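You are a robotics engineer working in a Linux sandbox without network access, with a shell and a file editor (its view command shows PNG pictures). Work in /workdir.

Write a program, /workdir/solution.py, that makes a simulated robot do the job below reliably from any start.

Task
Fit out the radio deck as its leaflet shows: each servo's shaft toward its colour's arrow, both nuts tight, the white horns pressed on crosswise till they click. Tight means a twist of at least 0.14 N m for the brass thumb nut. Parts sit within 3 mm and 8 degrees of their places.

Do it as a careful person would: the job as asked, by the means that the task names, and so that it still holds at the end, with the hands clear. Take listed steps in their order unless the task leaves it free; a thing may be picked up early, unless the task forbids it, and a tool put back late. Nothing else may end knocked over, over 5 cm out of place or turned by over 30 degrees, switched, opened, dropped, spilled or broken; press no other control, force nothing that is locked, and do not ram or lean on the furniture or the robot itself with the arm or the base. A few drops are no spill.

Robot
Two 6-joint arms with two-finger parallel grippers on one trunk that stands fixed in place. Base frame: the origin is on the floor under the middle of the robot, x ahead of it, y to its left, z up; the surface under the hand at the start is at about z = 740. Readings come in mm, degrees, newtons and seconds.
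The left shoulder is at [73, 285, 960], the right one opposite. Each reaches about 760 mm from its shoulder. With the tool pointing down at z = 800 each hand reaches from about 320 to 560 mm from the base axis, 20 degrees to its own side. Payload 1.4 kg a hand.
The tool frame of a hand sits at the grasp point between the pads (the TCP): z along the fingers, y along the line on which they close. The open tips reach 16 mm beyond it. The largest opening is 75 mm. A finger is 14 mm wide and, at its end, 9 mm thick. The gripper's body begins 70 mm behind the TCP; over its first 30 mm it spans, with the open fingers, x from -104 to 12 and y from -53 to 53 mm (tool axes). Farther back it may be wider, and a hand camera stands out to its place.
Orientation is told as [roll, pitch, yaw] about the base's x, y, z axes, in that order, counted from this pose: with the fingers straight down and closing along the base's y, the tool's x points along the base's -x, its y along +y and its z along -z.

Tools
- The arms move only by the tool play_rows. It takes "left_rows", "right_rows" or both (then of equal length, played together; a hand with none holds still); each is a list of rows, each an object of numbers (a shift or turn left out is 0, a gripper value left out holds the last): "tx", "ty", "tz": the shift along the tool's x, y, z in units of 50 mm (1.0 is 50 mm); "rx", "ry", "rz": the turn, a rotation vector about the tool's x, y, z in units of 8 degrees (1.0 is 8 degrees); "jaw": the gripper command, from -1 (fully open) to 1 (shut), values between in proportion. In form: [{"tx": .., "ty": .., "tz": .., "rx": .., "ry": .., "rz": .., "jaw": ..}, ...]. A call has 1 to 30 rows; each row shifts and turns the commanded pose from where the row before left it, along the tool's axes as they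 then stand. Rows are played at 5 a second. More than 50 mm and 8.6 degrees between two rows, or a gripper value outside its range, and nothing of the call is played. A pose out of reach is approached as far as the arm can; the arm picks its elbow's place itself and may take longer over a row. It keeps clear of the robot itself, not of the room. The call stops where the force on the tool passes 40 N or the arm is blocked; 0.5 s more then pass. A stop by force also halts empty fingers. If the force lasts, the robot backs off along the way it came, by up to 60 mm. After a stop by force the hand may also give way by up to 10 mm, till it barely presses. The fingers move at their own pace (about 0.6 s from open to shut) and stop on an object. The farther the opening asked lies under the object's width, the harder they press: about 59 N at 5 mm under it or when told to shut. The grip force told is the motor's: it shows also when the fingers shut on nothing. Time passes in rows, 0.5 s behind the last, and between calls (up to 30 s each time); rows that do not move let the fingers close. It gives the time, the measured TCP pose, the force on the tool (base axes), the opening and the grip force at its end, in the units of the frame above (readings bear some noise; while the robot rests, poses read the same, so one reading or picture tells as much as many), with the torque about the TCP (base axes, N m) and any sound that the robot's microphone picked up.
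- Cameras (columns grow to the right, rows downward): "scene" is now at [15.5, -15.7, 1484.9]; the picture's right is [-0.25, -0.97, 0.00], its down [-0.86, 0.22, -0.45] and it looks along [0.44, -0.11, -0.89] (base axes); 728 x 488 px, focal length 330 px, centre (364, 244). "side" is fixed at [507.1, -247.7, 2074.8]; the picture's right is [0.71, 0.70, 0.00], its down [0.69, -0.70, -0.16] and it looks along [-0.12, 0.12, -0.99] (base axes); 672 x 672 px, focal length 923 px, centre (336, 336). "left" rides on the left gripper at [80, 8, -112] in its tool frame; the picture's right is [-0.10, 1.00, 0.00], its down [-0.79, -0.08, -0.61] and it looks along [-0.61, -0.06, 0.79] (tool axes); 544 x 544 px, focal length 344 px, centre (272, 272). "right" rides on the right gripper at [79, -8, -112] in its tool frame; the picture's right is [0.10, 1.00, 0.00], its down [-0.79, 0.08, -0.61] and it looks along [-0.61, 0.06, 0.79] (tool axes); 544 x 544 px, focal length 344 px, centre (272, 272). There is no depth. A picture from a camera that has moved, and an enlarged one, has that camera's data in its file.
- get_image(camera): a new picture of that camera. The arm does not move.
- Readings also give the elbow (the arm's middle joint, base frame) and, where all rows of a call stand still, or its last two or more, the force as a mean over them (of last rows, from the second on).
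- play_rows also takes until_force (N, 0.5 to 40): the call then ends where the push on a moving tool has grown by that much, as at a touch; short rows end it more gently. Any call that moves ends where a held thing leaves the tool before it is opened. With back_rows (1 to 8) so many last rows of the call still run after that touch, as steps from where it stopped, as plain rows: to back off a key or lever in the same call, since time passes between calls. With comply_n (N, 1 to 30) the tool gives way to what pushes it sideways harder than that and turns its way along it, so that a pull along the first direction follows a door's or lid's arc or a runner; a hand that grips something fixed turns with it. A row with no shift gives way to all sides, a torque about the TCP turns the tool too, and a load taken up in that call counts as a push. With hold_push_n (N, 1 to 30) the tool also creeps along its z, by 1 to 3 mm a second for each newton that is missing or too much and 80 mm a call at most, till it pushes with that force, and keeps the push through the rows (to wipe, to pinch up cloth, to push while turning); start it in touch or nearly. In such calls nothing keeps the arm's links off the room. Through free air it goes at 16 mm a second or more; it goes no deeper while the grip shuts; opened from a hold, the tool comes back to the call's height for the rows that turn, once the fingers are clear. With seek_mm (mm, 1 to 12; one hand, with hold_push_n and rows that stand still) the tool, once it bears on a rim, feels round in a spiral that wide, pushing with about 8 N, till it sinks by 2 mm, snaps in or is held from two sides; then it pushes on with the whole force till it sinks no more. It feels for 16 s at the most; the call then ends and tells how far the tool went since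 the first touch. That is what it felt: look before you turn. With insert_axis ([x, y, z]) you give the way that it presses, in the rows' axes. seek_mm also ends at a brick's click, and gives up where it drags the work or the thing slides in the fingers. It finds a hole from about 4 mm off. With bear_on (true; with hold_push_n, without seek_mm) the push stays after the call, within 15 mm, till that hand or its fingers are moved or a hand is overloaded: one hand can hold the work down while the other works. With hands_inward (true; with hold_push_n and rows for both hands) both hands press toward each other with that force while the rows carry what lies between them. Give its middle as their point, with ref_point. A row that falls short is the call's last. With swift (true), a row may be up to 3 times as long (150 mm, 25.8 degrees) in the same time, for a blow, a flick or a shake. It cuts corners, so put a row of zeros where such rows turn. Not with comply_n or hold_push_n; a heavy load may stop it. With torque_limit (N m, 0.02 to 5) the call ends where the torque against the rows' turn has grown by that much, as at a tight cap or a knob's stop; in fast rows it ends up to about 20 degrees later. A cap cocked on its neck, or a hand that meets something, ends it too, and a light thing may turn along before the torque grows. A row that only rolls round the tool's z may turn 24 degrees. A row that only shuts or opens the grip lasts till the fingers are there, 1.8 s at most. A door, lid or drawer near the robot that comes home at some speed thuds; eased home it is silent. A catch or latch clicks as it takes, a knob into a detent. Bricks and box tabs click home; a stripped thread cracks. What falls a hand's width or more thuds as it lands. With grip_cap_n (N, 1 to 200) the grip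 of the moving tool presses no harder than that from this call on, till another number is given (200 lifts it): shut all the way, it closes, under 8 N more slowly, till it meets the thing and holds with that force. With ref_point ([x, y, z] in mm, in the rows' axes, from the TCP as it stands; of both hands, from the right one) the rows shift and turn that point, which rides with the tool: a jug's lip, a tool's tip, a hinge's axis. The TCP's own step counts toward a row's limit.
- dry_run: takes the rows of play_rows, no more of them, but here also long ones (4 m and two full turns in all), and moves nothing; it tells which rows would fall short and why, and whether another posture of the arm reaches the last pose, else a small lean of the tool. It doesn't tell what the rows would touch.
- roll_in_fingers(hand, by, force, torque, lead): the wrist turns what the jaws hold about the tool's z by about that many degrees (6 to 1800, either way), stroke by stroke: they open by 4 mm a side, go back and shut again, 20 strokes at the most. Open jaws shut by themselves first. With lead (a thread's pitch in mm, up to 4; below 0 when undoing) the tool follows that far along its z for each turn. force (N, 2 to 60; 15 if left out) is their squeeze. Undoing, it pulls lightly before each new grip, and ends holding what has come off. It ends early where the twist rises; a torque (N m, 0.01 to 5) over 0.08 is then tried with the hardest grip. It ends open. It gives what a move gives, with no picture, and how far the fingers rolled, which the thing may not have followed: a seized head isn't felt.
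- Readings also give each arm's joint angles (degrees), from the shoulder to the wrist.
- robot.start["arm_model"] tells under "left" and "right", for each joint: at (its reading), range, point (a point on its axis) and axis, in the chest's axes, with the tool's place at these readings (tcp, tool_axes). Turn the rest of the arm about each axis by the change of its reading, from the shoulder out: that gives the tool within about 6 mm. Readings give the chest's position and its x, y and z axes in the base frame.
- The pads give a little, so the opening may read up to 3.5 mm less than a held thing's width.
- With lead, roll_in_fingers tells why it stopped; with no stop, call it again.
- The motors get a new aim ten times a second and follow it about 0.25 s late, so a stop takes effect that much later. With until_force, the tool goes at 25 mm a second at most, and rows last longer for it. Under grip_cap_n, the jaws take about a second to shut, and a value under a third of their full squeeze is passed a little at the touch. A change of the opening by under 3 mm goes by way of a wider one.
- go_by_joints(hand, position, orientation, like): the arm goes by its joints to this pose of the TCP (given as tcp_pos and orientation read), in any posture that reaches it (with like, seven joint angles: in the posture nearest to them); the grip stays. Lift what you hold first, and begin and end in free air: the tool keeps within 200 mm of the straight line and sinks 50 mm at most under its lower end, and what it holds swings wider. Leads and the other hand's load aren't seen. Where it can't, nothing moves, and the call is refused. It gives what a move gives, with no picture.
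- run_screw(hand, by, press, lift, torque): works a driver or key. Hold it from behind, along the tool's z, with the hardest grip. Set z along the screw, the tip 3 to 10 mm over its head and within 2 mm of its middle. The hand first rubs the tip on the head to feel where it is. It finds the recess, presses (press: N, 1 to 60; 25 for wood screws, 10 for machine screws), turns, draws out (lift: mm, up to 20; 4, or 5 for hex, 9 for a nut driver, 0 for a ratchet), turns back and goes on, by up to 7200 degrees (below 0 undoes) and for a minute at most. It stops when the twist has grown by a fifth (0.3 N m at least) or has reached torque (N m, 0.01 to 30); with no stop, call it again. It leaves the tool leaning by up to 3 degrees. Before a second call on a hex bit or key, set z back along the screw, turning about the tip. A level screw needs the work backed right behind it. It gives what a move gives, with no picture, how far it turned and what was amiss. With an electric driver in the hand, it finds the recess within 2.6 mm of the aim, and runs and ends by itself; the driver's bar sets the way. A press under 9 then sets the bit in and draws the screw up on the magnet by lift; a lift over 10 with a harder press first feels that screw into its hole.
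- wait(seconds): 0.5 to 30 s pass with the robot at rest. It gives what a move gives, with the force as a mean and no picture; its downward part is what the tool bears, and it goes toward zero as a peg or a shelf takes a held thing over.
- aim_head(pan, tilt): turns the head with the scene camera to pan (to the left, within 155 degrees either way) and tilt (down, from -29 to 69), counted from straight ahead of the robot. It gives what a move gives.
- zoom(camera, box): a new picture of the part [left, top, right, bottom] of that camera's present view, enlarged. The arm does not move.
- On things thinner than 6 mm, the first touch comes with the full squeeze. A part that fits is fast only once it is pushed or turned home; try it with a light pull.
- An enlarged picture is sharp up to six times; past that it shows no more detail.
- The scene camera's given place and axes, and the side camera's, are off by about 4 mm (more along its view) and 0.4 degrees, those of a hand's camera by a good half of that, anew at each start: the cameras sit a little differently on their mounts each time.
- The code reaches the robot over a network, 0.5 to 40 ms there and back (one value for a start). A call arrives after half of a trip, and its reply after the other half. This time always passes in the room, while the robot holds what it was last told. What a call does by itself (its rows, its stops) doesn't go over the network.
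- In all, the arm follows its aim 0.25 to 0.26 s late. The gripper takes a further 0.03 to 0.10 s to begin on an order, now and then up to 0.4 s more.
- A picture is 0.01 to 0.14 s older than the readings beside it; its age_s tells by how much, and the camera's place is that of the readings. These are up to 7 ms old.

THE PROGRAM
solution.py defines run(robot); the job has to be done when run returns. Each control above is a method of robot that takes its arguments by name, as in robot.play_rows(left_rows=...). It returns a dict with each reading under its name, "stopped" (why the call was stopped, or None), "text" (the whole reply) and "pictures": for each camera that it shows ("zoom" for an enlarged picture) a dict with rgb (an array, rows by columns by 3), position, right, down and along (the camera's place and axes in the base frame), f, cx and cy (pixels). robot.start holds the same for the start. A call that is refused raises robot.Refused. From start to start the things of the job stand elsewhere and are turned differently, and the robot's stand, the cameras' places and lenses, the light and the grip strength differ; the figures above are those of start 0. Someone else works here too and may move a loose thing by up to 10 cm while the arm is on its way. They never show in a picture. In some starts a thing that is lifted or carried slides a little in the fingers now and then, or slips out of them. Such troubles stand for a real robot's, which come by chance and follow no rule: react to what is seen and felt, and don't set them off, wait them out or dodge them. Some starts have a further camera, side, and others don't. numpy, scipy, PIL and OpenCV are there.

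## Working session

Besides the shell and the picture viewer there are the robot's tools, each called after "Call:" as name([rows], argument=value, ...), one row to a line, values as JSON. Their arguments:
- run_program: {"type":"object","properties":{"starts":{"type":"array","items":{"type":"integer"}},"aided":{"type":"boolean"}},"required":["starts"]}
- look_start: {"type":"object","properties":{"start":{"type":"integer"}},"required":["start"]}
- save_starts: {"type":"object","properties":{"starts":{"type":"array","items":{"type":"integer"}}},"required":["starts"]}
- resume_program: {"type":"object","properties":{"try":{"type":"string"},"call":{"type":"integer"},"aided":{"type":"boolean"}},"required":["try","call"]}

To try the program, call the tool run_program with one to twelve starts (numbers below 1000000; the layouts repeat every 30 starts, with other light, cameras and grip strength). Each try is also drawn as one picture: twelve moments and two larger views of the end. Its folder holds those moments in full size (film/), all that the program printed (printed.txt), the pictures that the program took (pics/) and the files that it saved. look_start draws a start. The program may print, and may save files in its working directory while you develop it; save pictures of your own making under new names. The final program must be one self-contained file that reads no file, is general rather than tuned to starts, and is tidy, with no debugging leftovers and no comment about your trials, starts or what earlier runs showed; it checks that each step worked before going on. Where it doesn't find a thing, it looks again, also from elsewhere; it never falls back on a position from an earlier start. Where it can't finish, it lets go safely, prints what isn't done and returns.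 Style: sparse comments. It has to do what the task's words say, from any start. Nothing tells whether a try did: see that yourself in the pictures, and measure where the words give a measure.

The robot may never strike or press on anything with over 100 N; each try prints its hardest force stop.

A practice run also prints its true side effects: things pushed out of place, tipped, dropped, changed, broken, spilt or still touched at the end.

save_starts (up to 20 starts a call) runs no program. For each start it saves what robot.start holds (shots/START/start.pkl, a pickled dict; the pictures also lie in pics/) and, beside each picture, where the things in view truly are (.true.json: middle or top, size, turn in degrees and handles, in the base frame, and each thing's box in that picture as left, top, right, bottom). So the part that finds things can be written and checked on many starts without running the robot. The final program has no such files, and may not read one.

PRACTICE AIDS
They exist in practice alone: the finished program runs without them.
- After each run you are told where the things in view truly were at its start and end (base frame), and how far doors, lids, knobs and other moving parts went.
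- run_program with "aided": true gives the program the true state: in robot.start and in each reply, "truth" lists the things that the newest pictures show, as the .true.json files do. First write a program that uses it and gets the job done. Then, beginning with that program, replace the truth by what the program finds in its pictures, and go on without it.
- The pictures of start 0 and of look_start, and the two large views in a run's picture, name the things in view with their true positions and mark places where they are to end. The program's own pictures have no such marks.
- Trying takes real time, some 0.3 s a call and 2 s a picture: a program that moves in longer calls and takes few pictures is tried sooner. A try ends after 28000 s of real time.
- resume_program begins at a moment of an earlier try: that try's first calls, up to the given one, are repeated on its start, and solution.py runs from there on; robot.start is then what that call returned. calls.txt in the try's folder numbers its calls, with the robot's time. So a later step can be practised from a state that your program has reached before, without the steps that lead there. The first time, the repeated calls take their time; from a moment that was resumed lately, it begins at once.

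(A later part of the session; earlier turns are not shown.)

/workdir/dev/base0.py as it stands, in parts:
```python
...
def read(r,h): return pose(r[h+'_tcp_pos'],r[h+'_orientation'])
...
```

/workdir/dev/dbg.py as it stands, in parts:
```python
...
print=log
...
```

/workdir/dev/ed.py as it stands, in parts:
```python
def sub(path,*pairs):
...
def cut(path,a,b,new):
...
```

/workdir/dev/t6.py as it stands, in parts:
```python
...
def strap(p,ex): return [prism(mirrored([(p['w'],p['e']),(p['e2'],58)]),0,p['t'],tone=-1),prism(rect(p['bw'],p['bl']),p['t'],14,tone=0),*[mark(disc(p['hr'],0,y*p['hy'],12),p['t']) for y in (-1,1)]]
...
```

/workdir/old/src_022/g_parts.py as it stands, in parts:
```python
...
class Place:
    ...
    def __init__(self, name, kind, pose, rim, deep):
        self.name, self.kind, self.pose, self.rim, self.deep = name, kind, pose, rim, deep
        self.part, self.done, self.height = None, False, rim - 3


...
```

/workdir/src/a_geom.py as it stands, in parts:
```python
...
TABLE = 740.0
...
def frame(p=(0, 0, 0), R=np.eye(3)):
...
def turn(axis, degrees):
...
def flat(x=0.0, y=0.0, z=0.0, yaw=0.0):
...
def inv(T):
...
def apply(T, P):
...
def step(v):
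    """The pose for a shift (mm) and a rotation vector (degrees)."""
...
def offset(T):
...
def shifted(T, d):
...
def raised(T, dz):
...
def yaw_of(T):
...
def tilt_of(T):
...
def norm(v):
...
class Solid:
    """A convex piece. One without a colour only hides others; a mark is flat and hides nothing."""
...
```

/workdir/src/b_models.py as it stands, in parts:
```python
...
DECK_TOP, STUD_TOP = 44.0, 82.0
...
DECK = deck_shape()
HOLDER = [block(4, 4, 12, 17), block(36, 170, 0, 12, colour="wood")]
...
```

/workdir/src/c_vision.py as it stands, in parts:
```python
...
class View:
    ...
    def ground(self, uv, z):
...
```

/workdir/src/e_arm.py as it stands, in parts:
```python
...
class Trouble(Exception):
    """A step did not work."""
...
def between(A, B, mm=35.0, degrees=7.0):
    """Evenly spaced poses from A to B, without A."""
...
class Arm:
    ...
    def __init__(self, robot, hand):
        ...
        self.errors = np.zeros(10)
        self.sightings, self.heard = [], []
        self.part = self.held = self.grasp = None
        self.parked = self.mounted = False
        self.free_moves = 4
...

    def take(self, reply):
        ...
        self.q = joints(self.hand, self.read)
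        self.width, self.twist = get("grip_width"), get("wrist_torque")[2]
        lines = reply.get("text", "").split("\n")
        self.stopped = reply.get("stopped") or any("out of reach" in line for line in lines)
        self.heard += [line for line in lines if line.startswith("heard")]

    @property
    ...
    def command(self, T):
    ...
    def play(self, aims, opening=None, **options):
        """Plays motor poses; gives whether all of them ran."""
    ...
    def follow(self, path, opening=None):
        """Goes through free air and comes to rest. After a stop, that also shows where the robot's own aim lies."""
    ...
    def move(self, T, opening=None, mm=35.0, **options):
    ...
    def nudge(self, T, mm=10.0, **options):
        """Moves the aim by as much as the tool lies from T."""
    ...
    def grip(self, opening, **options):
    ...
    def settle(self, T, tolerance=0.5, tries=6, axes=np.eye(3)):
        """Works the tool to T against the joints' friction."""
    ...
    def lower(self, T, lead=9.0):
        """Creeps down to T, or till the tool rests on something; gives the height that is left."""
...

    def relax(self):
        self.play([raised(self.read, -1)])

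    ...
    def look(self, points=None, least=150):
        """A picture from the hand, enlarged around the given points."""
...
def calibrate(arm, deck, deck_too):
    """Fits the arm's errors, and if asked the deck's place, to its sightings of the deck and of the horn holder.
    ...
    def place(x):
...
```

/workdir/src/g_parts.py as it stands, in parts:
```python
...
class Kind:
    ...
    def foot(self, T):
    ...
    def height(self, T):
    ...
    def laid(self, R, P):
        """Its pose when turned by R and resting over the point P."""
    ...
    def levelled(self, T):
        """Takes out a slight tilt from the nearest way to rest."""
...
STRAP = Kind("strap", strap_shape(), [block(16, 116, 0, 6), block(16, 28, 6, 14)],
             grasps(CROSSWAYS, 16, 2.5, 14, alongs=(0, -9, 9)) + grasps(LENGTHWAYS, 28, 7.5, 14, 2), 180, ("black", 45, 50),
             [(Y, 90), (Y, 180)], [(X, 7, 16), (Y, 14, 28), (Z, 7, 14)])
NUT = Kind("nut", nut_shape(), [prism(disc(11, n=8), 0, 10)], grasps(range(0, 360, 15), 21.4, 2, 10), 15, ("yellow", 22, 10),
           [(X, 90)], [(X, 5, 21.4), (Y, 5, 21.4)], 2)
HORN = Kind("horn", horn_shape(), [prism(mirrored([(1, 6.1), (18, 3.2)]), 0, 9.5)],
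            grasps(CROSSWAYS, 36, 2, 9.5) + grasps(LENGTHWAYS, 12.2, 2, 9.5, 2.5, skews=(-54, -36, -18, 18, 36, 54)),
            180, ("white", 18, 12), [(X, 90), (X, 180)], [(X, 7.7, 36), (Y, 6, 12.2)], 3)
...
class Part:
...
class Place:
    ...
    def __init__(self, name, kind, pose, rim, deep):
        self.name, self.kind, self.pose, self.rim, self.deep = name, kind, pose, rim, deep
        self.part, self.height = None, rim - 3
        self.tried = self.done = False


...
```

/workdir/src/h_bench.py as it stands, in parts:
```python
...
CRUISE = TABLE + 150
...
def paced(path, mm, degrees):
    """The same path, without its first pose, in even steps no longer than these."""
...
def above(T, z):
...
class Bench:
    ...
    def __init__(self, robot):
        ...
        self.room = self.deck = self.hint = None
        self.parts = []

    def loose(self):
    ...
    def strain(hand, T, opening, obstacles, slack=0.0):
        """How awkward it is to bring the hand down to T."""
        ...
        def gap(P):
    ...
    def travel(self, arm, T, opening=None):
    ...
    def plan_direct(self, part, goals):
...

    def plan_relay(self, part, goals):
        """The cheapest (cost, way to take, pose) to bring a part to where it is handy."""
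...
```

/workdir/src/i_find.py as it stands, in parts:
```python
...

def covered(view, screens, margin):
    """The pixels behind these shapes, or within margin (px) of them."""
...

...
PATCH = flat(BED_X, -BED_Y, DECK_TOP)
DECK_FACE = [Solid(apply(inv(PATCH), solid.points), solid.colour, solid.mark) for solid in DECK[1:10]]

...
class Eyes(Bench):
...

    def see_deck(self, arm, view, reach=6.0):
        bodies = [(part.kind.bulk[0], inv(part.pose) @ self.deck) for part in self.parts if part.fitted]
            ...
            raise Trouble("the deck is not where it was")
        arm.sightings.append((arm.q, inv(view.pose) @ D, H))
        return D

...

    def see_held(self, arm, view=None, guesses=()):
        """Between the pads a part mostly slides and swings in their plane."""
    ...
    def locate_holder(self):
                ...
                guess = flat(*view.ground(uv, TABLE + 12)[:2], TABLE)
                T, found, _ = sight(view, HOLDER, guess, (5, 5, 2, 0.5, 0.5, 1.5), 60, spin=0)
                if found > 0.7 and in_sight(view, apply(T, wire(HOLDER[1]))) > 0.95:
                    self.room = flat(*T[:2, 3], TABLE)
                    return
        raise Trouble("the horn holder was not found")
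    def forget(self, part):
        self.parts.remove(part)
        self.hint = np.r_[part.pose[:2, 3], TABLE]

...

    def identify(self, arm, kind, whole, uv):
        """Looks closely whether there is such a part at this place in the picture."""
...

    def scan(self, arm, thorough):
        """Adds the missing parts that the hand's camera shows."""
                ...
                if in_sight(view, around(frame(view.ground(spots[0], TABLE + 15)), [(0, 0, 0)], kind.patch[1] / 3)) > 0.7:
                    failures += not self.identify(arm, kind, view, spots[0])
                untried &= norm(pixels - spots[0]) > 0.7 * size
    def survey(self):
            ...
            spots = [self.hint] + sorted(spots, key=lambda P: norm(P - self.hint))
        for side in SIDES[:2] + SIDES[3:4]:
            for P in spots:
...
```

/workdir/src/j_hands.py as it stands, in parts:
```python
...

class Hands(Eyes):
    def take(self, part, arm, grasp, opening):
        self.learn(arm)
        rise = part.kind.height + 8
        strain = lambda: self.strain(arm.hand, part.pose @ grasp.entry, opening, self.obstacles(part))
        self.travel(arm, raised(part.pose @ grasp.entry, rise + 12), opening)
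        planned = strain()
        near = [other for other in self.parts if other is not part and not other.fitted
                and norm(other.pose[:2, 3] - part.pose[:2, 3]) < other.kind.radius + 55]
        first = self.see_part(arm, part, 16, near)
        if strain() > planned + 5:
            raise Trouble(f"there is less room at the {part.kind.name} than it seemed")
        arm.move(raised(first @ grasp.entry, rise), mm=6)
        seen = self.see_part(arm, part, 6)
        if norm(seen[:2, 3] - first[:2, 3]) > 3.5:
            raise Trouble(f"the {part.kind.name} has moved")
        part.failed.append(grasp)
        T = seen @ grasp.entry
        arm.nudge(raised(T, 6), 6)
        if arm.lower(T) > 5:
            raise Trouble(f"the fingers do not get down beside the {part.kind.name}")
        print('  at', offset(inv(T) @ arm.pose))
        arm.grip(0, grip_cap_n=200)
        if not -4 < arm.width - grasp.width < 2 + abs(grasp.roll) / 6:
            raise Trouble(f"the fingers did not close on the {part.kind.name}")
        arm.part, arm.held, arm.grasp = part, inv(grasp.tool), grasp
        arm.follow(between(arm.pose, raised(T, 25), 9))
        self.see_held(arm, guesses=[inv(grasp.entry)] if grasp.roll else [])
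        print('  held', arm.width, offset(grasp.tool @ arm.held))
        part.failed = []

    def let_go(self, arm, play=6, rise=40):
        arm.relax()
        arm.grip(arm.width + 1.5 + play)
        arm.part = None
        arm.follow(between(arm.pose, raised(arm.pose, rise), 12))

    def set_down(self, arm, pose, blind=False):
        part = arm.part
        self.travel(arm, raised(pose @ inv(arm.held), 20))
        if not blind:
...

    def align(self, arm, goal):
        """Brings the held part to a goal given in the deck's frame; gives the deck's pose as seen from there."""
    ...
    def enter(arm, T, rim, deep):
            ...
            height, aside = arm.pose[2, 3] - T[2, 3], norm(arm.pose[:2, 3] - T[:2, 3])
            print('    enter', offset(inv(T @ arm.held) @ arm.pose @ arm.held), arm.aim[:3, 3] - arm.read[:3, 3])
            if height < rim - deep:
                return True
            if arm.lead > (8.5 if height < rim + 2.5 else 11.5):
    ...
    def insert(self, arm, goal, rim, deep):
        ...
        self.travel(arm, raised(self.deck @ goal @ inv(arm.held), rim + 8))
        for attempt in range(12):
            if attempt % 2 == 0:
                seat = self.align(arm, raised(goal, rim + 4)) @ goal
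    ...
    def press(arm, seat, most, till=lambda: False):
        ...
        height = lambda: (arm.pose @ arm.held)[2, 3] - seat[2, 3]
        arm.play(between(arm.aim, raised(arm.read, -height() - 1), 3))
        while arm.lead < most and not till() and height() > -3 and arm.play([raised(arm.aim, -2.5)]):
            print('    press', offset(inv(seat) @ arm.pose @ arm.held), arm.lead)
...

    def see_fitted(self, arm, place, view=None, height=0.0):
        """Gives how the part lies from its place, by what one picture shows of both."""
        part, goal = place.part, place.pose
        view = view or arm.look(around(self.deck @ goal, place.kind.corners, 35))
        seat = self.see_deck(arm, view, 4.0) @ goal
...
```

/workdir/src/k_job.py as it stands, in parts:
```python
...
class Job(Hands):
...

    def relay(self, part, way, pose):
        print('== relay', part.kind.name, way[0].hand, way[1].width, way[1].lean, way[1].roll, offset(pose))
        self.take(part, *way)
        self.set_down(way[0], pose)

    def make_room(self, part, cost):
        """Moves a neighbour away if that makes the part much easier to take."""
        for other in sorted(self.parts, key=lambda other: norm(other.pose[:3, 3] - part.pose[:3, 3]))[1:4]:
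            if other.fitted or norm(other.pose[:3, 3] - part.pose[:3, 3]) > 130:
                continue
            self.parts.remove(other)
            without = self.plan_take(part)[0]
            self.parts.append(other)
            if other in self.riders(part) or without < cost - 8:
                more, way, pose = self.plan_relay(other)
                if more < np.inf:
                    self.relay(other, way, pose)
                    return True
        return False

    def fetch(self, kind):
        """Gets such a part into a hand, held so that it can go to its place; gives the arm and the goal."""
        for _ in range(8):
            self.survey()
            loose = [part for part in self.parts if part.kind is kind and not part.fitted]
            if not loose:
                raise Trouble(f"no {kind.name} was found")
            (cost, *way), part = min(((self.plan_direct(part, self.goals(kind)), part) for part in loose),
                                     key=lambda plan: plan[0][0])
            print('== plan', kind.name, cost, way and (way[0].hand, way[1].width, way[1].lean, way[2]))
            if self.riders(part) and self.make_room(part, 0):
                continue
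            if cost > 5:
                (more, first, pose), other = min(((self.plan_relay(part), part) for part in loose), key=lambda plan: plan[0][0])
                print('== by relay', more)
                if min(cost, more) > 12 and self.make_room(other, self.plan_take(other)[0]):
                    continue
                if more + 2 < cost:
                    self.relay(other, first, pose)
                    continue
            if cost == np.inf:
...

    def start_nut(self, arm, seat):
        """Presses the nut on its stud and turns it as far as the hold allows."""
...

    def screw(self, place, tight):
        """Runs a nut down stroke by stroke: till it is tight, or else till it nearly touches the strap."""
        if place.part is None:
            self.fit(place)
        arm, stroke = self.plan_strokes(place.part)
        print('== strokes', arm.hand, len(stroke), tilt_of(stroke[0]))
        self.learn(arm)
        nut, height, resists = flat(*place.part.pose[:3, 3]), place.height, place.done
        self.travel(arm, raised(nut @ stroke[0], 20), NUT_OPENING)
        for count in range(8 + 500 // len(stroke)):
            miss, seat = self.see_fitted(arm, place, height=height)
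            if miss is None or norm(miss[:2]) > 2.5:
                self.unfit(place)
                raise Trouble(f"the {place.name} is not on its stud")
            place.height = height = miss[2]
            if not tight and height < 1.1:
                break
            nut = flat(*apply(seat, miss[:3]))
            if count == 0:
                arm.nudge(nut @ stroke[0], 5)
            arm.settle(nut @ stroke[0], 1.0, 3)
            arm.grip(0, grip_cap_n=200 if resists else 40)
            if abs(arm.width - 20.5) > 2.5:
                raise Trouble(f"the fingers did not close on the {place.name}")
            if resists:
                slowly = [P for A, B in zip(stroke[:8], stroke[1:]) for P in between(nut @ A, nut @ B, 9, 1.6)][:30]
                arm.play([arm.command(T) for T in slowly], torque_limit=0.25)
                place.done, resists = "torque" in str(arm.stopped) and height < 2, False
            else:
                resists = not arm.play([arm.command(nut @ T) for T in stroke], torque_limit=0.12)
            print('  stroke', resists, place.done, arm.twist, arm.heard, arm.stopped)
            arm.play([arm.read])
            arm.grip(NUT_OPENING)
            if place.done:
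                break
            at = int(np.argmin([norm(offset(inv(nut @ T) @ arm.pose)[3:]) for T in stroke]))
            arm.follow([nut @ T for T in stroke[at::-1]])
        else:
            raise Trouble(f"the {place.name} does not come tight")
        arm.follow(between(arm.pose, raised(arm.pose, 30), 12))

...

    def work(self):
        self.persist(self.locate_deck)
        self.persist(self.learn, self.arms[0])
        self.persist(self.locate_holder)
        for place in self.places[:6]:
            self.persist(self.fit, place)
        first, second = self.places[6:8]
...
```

```bash
cd /workdir; python - <<'E'
import sys; sys.path.insert(0,'dev')
from ed import *
sub('i_find.py',
('''def covered(view''','''def sight_resting(view, kind, guess, reach, spin, screens, rise=3.0, sway=0.7):
    """Finds a part that rests on something, and so mostly slides about and turns."""
    sway = max(sway, 2.5 * (tilt_of(guess) > 7))
    T, found, _ = sight(view, kind.shape, guess, (3, 3, rise, sway, sway, 5), reach, screens, guess[:3, :3].T, spin)
    return kind.levelled(T), found


def moved(shape, T):
    return [Solid(apply(T, solid.points), solid.colour, solid.mark) for solid in shape]


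def covered(view'''),
("DECK_FACE = [Solid(apply(inv(PATCH), solid.points), solid.colour, solid.mark) for solid in DECK[1:10]]",
 "DECK_FACE = moved([DECK[2], DECK[1], *DECK[3:10]], inv(PATCH))"),
("            arm.sightings.append((arm.q, inv(view.pose) @ D, H))\n            self.deck = calibrate(arm, D if",
 "            arm.sightings.append((arm.q, inv(view.pose) @ D, H, None))\n            self.deck = calibrate(arm, D if"),
('''                T, found, _ = sight(view, HOLDER, guess''','''                T, found, H = sight(view, HOLDER, guess'''),
('''                    self.room = flat(*T[:2, 3], TABLE)
''','''                    seen = inv(view.pose) @ T
                    arm.sightings.append((arm.q, seen, H, flat(*T[:2, 3], TABLE)))
                    self.deck = calibrate(arm, self.deck, True)
                    self.room = flat(*(arm.pose @ arm.mount @ seen)[:2, 3], TABLE)
'''),
("self.hint = np.r_[part.pose[:2, 3], TABLE]","self.hint = np.r_[part.middle[:2], TABLE]"),
("failures += not self.identify(arm, kind, view, spots[0])","failures += not self.identify(arm, kind, view, spots[0], thorough)"),
("for side in SIDES[:2] + SIDES[3:4]:","for side in SIDES[:4]:"),
)
cut('i_find.py','    def see_deck(self','    def see_held(self','''    def bare_deck(self):
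        """The deck without the marks that its parts cover."""
        bodies = [(part.kind.bulk[0], inv(part.pose) @ self.deck) for part in self.parts if part.fitted]
        return [solid for solid in DECK if not (solid.mark and any(body.gap(apply(T, solid.middle)) < 2 for body, T in bodies))]

    def see_deck_with_parts(self, view, reach, spin):
        fitted = [part for part in self.parts if part.fitted]
        shape = self.bare_deck() + [solid for part in fitted for solid in moved(part.kind.shape, inv(self.deck) @ part.pose)]
        return sight(view, shape, self.deck, (9, 9, 6, 2, 2, 3), reach, self.screens(view, *fitted), spin=spin)

    def see_deck(self, arm, view, reach=6.0):
        sigma = np.array([1, 1, 0.7, 0.25, 0.25, 0.3]) * reach
        fit = sight(view, self.bare_deck(), self.deck, sigma, reach, self.screens(view))
        if fit[1] < 0.7:
            fit = max(fit, self.see_deck_with_parts(view, 3 * reach, reach), key=lambda fit: fit[1])
        D, found, H = fit
        self.deck_lost = found < 0.6
        if self.deck_lost:
            raise Trouble("the deck is not where it was")
        arm.sightings.append((arm.q, inv(view.pose) @ D, H, None))
        return D

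    def relocate_deck(self):
        for side, (reach, spin) in zip(SIDES, [(12, 4)] + [(110, 45)] * 4):
            if self.deck_lost and self.go_and_face(self.arms[0], apply(self.deck, (0, 0, DECK_TOP)), *side, (220, 300)):
                D, found, _ = self.see_deck_with_parts(self.arms[0].look(), reach, spin)
                if found > 0.7:
                    D = flat(*D[:2, 3], TABLE, yaw_of(D))
                    for part in self.parts:
                        part.pose = D @ inv(self.deck) @ part.pose if part.fitted else part.pose
                    self.deck, self.deck_lost = D, False

    def see_part(self, arm, part, reach, company=()):
        """Gives the part's pose as seen, and moves it there along with its company."""
        kind = part.kind
        view = arm.look(np.vstack([around(one.pose, one.kind.corners, reach) for one in (part, *company)]))
        pose, found = sight_resting(view, kind, part.pose, reach, min(reach, kind.period / 2), self.screens(view, part))
        if found < 0.7:
            self.forget(part)
            raise Trouble(f"the {kind.name} is not where it was")
        shift = pose[:3, 3] - part.pose[:3, 3]
        part.pose = raised(pose, kind.foot(part.pose) - kind.foot(pose))
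        for other in company:
            guess, screens = shifted(other.pose, shift * (0.5, 0.5, 1)), self.screens(view, other)
            if in_sight(view, apply(guess, other.kind.wire), screens) > 0.75:
                T, found = sight_resting(view, other.kind, guess, reach, 10, screens)
                if found < 0.45:
                    self.forget(other)
                    raise Trouble(f"the {other.kind.name} is not where it was")
                if found > 0.75:
                    other.pose = raised(T, other.kind.foot(other.pose) - other.kind.foot(T))
        return pose

''')
cut('i_find.py','    def identify(self','    def scan(self','''    def identify(self, arm, kind, whole, uv, thorough):
        """Looks closely whether there is such a part at this place in the picture, and on which side it lies."""
        P, reach = whole.ground(uv, TABLE + 12), kind.patch[2]
        view = arm.look(around(frame(P), [(0, 0, 0)], kind.radius + reach), 90)
        screens, obstacles, heights = self.screens(view), self.obstacles(), self.footings(P, 30 if thorough else 15)
        if kind.count > 1 and STRAP in self.missing():
            heights.append(TABLE + STRAP.height(frame()))

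        def judge(guess, z, reach, spin, **freedom):
            T, found = sight_resting(view, kind, guess, reach, spin, screens, **freedom)
            middle, eye = apply(T, kind.shape[0].middle), apply(inv(T), view.pose[:3, 3])
            found -= abs(kind.foot(T) - z) / 100 + 0.1 * (z != self.footings(middle, 0)[-1]) + 0.08 * (eye[2] < 60)
            T = raised(T, z - kind.foot(T))
            found -= max(0, -obstacles.gap(apply(raised(T, 1), kind.wire)).min()) / 25
            return found * (in_sight(view, apply(T, kind.corners), screens) > 0.7), T, z

        def trials(R, spin):
            return [judge(kind.laid(R, np.r_[whole.ground(uv, z + 0.7 * kind.height(frame(R=R)))[:2], z]), z, reach, spin, rise=1.5)
                    for z in heights]

        best = lambda: max(tried, key=lambda trial: trial[0])
        tried = trials(np.eye(3), kind.period / 2)
        for R, yaw in itertools.product(kind.rests[1:], range(0, 360, 90)):
            if (0 if thorough else 0.55) < best()[0] < 0.9:
                tried += trials(turn(Z, yaw) @ R, 45)
        if thorough and 0.45 < best()[0] < 0.85:
            tried.append(judge(*best()[1:], 8, None, rise=8, sway=20))
        worth, T, _ = best()
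        if worth > 0.72:
            self.parts.append(Part(kind, T))
        return worth > 0.72

''')
sub('h_bench.py',("        self.parts = []\n","        self.parts, self.deck_lost = [], False\n"))
cut('j_hands.py','class Hands','    def align(self','''class Hands(Eyes):
    def take(self, part, arm, grasp, opening):
        self.learn(arm)
        part.tried.append(grasp)
        rise = part.kind.height(part.pose) + 8
        self.travel(arm, raised(part.pose @ grasp.entry, rise + 12), opening)
        near = [other for other in self.loose() if other is not part and norm(other.middle - part.middle) < other.kind.radius + 55]
        first = self.see_part(arm, part, 20, near)
        if self.strain(arm.hand, part.pose @ grasp.entry, opening, self.obstacles(part), slack=4) > 12:
            raise Trouble(f"there is less room at the {part.kind.name} than it seemed")
        arm.nudge(raised(first @ grasp.entry, rise), 6)
        seen = self.see_part(arm, part, 7)
        if norm(seen[:2, 3] - first[:2, 3]) > 4:
            raise Trouble(f"the {part.kind.name} has moved")
        T = seen @ grasp.entry
        arm.nudge(raised(T, 6), 6)
        if arm.lower(T) > 5:
            raise Trouble(f"the fingers do not get down beside the {part.kind.name}")
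        print('  at', offset(inv(T) @ arm.pose))
        arm.grip(0, grip_cap_n=200)
        if not grasp.width - 4 < arm.width < grasp.span + 2:
            raise Trouble(f"the fingers did not close on the {part.kind.name}")
        arm.part, arm.held, arm.grasp = part, inv(grasp.tool), grasp
        arm.follow(between(arm.pose, raised(T, 20), 7))
        self.see_held(arm, guesses=[] if grasp.plain else [inv(grasp.entry)])
        print('  held', arm.width, offset(grasp.tool @ arm.held))

    @staticmethod
    def let_go(arm, play=6, rise=40):
        arm.relax()
        arm.grip(arm.width + 1.5 + play)
        arm.part, T = None, arm.pose
        arm.follow(between(T, shifted(T, -rise * (T[:3, 2] if abs(T[2, 1]) > 0.25 else -Z)), 12))

    def set_down(self, arm, pose, blind=False):
        part = arm.part
        self.travel(arm, raised(pose @ inv(arm.held), 16))
        if not blind:
            self.see_held(arm)
        T = pose @ inv(arm.held)
        arm.nudge(raised(T, 7), 5)
        arm.lower(raised(T, -10), 7.5)
        now = arm.pose @ arm.held
        part.pose = flat(*now[:2, 3], TABLE, yaw_of(now))
        self.let_go(arm, 10)
        if tilt_of(now) > 12:
            self.forget(part)

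''')
sub('j_hands.py',
("            if height < rim - deep:\n","            if height < rim - deep or arm.clicked:\n"),
("            print('    enter', offset(inv(T @ arm.held) @ arm.pose @ arm.held), arm.aim[:3, 3] - arm.read[:3, 3])\n","            print('    enter', offset(inv(T @ arm.held) @ arm.pose @ arm.held), arm.aim[:3, 3] - arm.read[:3, 3])\n            arm.check_hold()\n"),
("        for attempt in range(12):\n","        arm.clicked = False\n        for attempt in range(12):\n"),
("        arm.play(between(arm.aim, raised(arm.read, -height() - 1), 3))\n","        if not till():\n            arm.play(between(arm.aim, raised(arm.read, -height() - 1), 3))\n"),
)
sub('e_arm.py',
("self.sightings, self.heard = [], []","self.sightings = []"),
("self.parked = self.mounted = False","self.parked = self.mounted = self.clicked = False"),
('''        self.heard += [line for line in lines if line.startswith("heard")]
''','''        self.clicked |= any(line.startswith("heard") and ("snap" in line or "click" in line) for line in lines)
'''),
('self.width, self.twist = get("grip_width"), get("wrist_torque")[2]','self.width = get("grip_width")'),
('''    def relax(self):''','''    def check_hold(self):
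        if self.width < self.grasp.width - 6:
            raise Trouble(f"the {self.part.kind.name} has slipped out of the fingers")

    def relax(self):'''))
cut('k_job.py','    def plan_relay(self','    def start_nut(self','''    def relay(self, part, way, pose):
        print('== relay', part.kind.name, way[0].hand, way[1].width, way[1].lean, way[1].plain, offset(part.pose), offset(pose))
        self.take(part, *way)
        self.set_down(way[0], pose)
        part.tried = []

    def make_room(self, part):
        """Moves a neighbour away if it lies on the part, or if that makes the part much easier to take."""
        cost, riders = self.plan_take(part)[0], self.riders(part)
        for other in riders or sorted(self.loose(), key=lambda other: norm(other.middle - part.middle))[1:4]:
            self.parts.remove(other)
            in_the_way = riders or norm(other.middle - part.middle) < 130 and self.plan_take(part)[0] < cost - 8
            self.parts.append(other)
            if in_the_way:
                more, way, pose = self.plan_relay(other, self.goals(other.kind))
                if more < np.inf:
                    self.relay(other, way, pose)
                    return True
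        return False

    def fetch(self, kind):
        """Gets such a part into a hand, held so that it can go to its place; gives the arm and the goal."""
        goals = self.goals(kind)
        for _ in range(8):
            self.survey()
            loose = [part for part in self.loose() if part.kind is kind]
            if not loose:
                raise Trouble(f"no {kind.name} was found")
            (cost, *way), part = min(((self.plan_direct(part, goals), part) for part in loose), key=lambda plan: plan[0][0])
            print('== plan', kind.name, cost, way and (way[0].hand, way[1].width, way[1].lean, way[2]), offset(part.pose))
            if self.riders(part) and self.make_room(part):
                continue
            if cost > 5:
                (more, first, pose), other = min(((self.plan_relay(part, goals), part) for part in loose),
                                                 key=lambda plan: plan[0][0])
                print('== by relay', more)
                if min(cost, more) > 12 and self.make_room(other):
                    continue
                if more + 2 < cost:
                    self.relay(other, first, pose)
                    continue
            if cost == np.inf:
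                raise Trouble(f"the {kind.name} cannot be reached")
            self.take(part, *way[:3])
            return way[0], inv(self.deck) @ way[3]
        raise Trouble(f"the {kind.name} could not be brought to hand")

    def put(self, place):
        """Brings a part to its place and leaves it there; gives the arm that did it."""
        kind = place.kind
        if kind in self.missing() and self.go_and_face(self.arms[0], (self.deck @ place.pose)[:3, 3]):
            self.unfit(place, self.see_fitted(self.arms[0], place, place.height * (kind is NUT))[0])
        arm, goal = self.fetch(kind)
        seat = self.insert(arm, goal, place.rim, place.deep)
        if kind is NUT:
            self.start_nut(arm, seat)
        elif kind is HORN:
            self.press(arm, seat, 16, lambda: arm.clicked)
            if not arm.clicked:
                raise Trouble(f"the {place.name} does not click")
        elif self.press(arm, seat, 10, lambda: (arm.pose @ arm.held)[2, 3] < seat[2, 3] + 0.7) > 3:
            raise Trouble(f"the {place.name} sticks")
        place.part = arm.part
        place.part.fitted, place.part.pose = True, self.deck @ goal
        self.let_go(arm, 13 if kind is NUT else 6, 25)
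        return arm

    def fit(self, place):
        """Puts a part in, and looks, from up to three sides, whether it sits."""
        arm, seen = self.put(place) if place.part is None else None, None
        for side in (None, *SIDES[:2]):
            if side is not None:
                arm = self.arms[0] if self.go_and_face(self.arms[0], place.part.middle, *side) else None
            miss = arm and self.see_fitted(arm, place)[0]
            if miss is not None:
                seen = miss
                place.done = norm(miss[:2]) < 2.4 and abs(miss[2]) < 2.3 + (place.kind is HORN) and norm(miss[3:]) < 6
                if place.done:
                    return
        self.unfit(place, seen)
        raise Trouble(f"the {place.name} does not sit in its place")

    def unfit(self, place, miss):
        """Counts the place as empty; a part that was seen there counts as lying loose."""
        if place.part is not None:
            self.forget(place.part)
        if miss is not None:
            self.parts.append(Part(place.kind, place.kind.levelled(self.deck @ place.pose @ step(miss))))
        place.part = None

''')
cut('k_job.py','    def screw(self','    def work(self','''    def screw(self, place, tight):
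        """Runs a nut down stroke by stroke: till it is tight, or else till it nearly touches the strap."""
        if place.part is None:
            self.put(place)
        arm, stroke = self.plan_strokes(place.part)
        print('== strokes', arm.hand, len(stroke), tilt_of(stroke[0]))
        self.learn(arm)
        nut, resists, place.done = flat(*place.part.pose[:3, 3]), False, False
        self.travel(arm, raised(nut @ stroke[0], 20), NUT_OPENING)
        for count in range(8 + 500 // len(stroke)):
            miss, seat = self.see_fitted(arm, place, place.height)
            if miss is None or norm(miss[:2]) > 2.5:
                if place.height > 3:
                    self.unfit(place, None)
                raise Trouble(f"the {place.name} is not on its stud")
            place.height = miss[2]
            if not tight and place.height < 1.1:
                break
            nut, careful = flat(*apply(seat, miss[:3])), resists or place.height < 0.7
            if count == 0:
                arm.nudge(nut @ stroke[0], 5)
            arm.settle(nut @ stroke[0], 1.0, 3)
            arm.grip(0, grip_cap_n=200 if careful else 40)
            if abs(arm.width - 20.5) > 2.5:
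                raise Trouble(f"the fingers did not close on the {place.name}")
            path = paced([nut @ T for T in stroke], 20, 2 if careful else 7.6)
            resists = not arm.play([arm.command(T) for T in path], torque_limit=0.25 if careful else 0.12)
            place.done = careful and "torque" in str(arm.stopped) and place.height < 2
            print('  stroke', careful, place.done, arm.stopped)
            arm.play([arm.read])
            arm.grip(NUT_OPENING)
            if place.done:
                break
            at = int(np.argmin([norm(offset(inv(nut @ T) @ arm.pose)[3:]) for T in stroke]))
            arm.follow([nut @ T for T in stroke[at::-1]])
        else:
            raise Trouble(f"the {place.name} does not come tight")
        arm.follow(between(arm.pose, raised(arm.pose, 30), 12))

    def recover(self):
        """Brings the hands up, and whatever they hold back to the table."""
        for arm in self.arms:
            part = arm.part
            if part is not None and arm.width > 4:
                arm.move(raised(arm.pose, 30), mm=10)
                pose = self.plan_rest(arm, part, arm.grasp, self.goals(part.kind))[1]
                if pose is None:
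                    pose = self.plan_laying(arm, part, arm.grasp, arm.pose[:3, :3], self.free_spots(part)[:90:3])[1]
                self.set_down(arm, pose, blind=True)
            elif not arm.parked:
                if part is not None:
                    part.pose, arm.part = arm.pose @ arm.held, None
                    self.forget(part)
                arm.grip(min(75, arm.width + 8))
                arm.move(above(arm.pose, CRUISE), mm=15)
        self.troubled = False
        if self.parts:
            self.relocate_deck()

    def persist(self, action, *arguments):
        for tries_left in range(9, -1, -1):
            try:
                if self.troubled:
                    self.recover()
                return action(*arguments)
            except Trouble as trouble:
                print('TROUBLE', trouble)
                self.troubled = True
                if not tries_left:
                    raise

''')
sub('k_job.py',("        self.persist(self.locate_holder)\n","        self.persist(self.locate_holder)\n        self.persist(self.survey)\n"))
sub('j_hands.py',
("    def see_fitted(self, arm, place, view=None, height=0.0):","    def see_fitted(self, arm, place, height=0.0):"),
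("view = view or arm.look(around(self.deck @ goal, place.kind.corners, 35))","view = arm.look(around(self.deck @ goal, place.kind.corners, 35))"))
sub('g_parts.py',("        self.part, self.height = None, rim - 3\n        self.tried = self.done = False\n","        self.part, self.done, self.height = None, False, rim - 3\n"))
E
(python dev/t14.py $(seq 0 14) > /tmp/o1 2>&1 &  python dev/t14.py $(seq 15 29) > /tmp/o2 2>&1; wait); cat /tmp/o1 /tmp/o2
```

```text
Traceback (most recent call last):
  File "/workdir/dev/t14.py", line 26, in <module>
    try: a,s=B.plan_strokes(p); (len(s)<20 or a.hand=='left') and out.append('stroke %s %d'%(a.hand,len(s)))
             ~~~~~~~~~~~~~~^^^
  File "<string>", line 1613, in plan_strokes
  File "<string>", line 699, in __init__
ValueError: matmul: Input operand 0 does not have enough dimensions (has 0, gufunc core with signature (n?,k),(k,m?)->(n?,m?) requires 1)
Traceback (most recent call last):
  File "/workdir/dev/t14.py", line 26, in <module>
    try: a,s=B.plan_strokes(p); (len(s)<20 or a.hand=='left') and out.append('stroke %s %d'%(a.hand,len(s)))
             ~~~~~~~~~~~~~~^^^
  File "<string>", line 1613, in plan_strokes
  File "<string>", line 699, in __init__
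ValueError: matmul: Input operand 0 does not have enough dimensions (has 0, gufunc core with signature (n?,k),(k,m?)->(n?,m?) requires 1)
```

```bash
cd /workdir && ls && wc -l src/*.py
```

```text
dev
mont.py
old
pics
runs
shots
solution.py
src
start0
tmp
  126 src/a_geom.py
   69 src/b_models.py
  176 src/c_vision.py
   48 src/d_kin.py
  194 src/e_arm.py
   64 src/f_room.py
  140 src/g_parts.py
  225 src/h_bench.py
  333 src/i_find.py
  117 src/j_hands.py
  229 src/k_job.py
 1721 total
```

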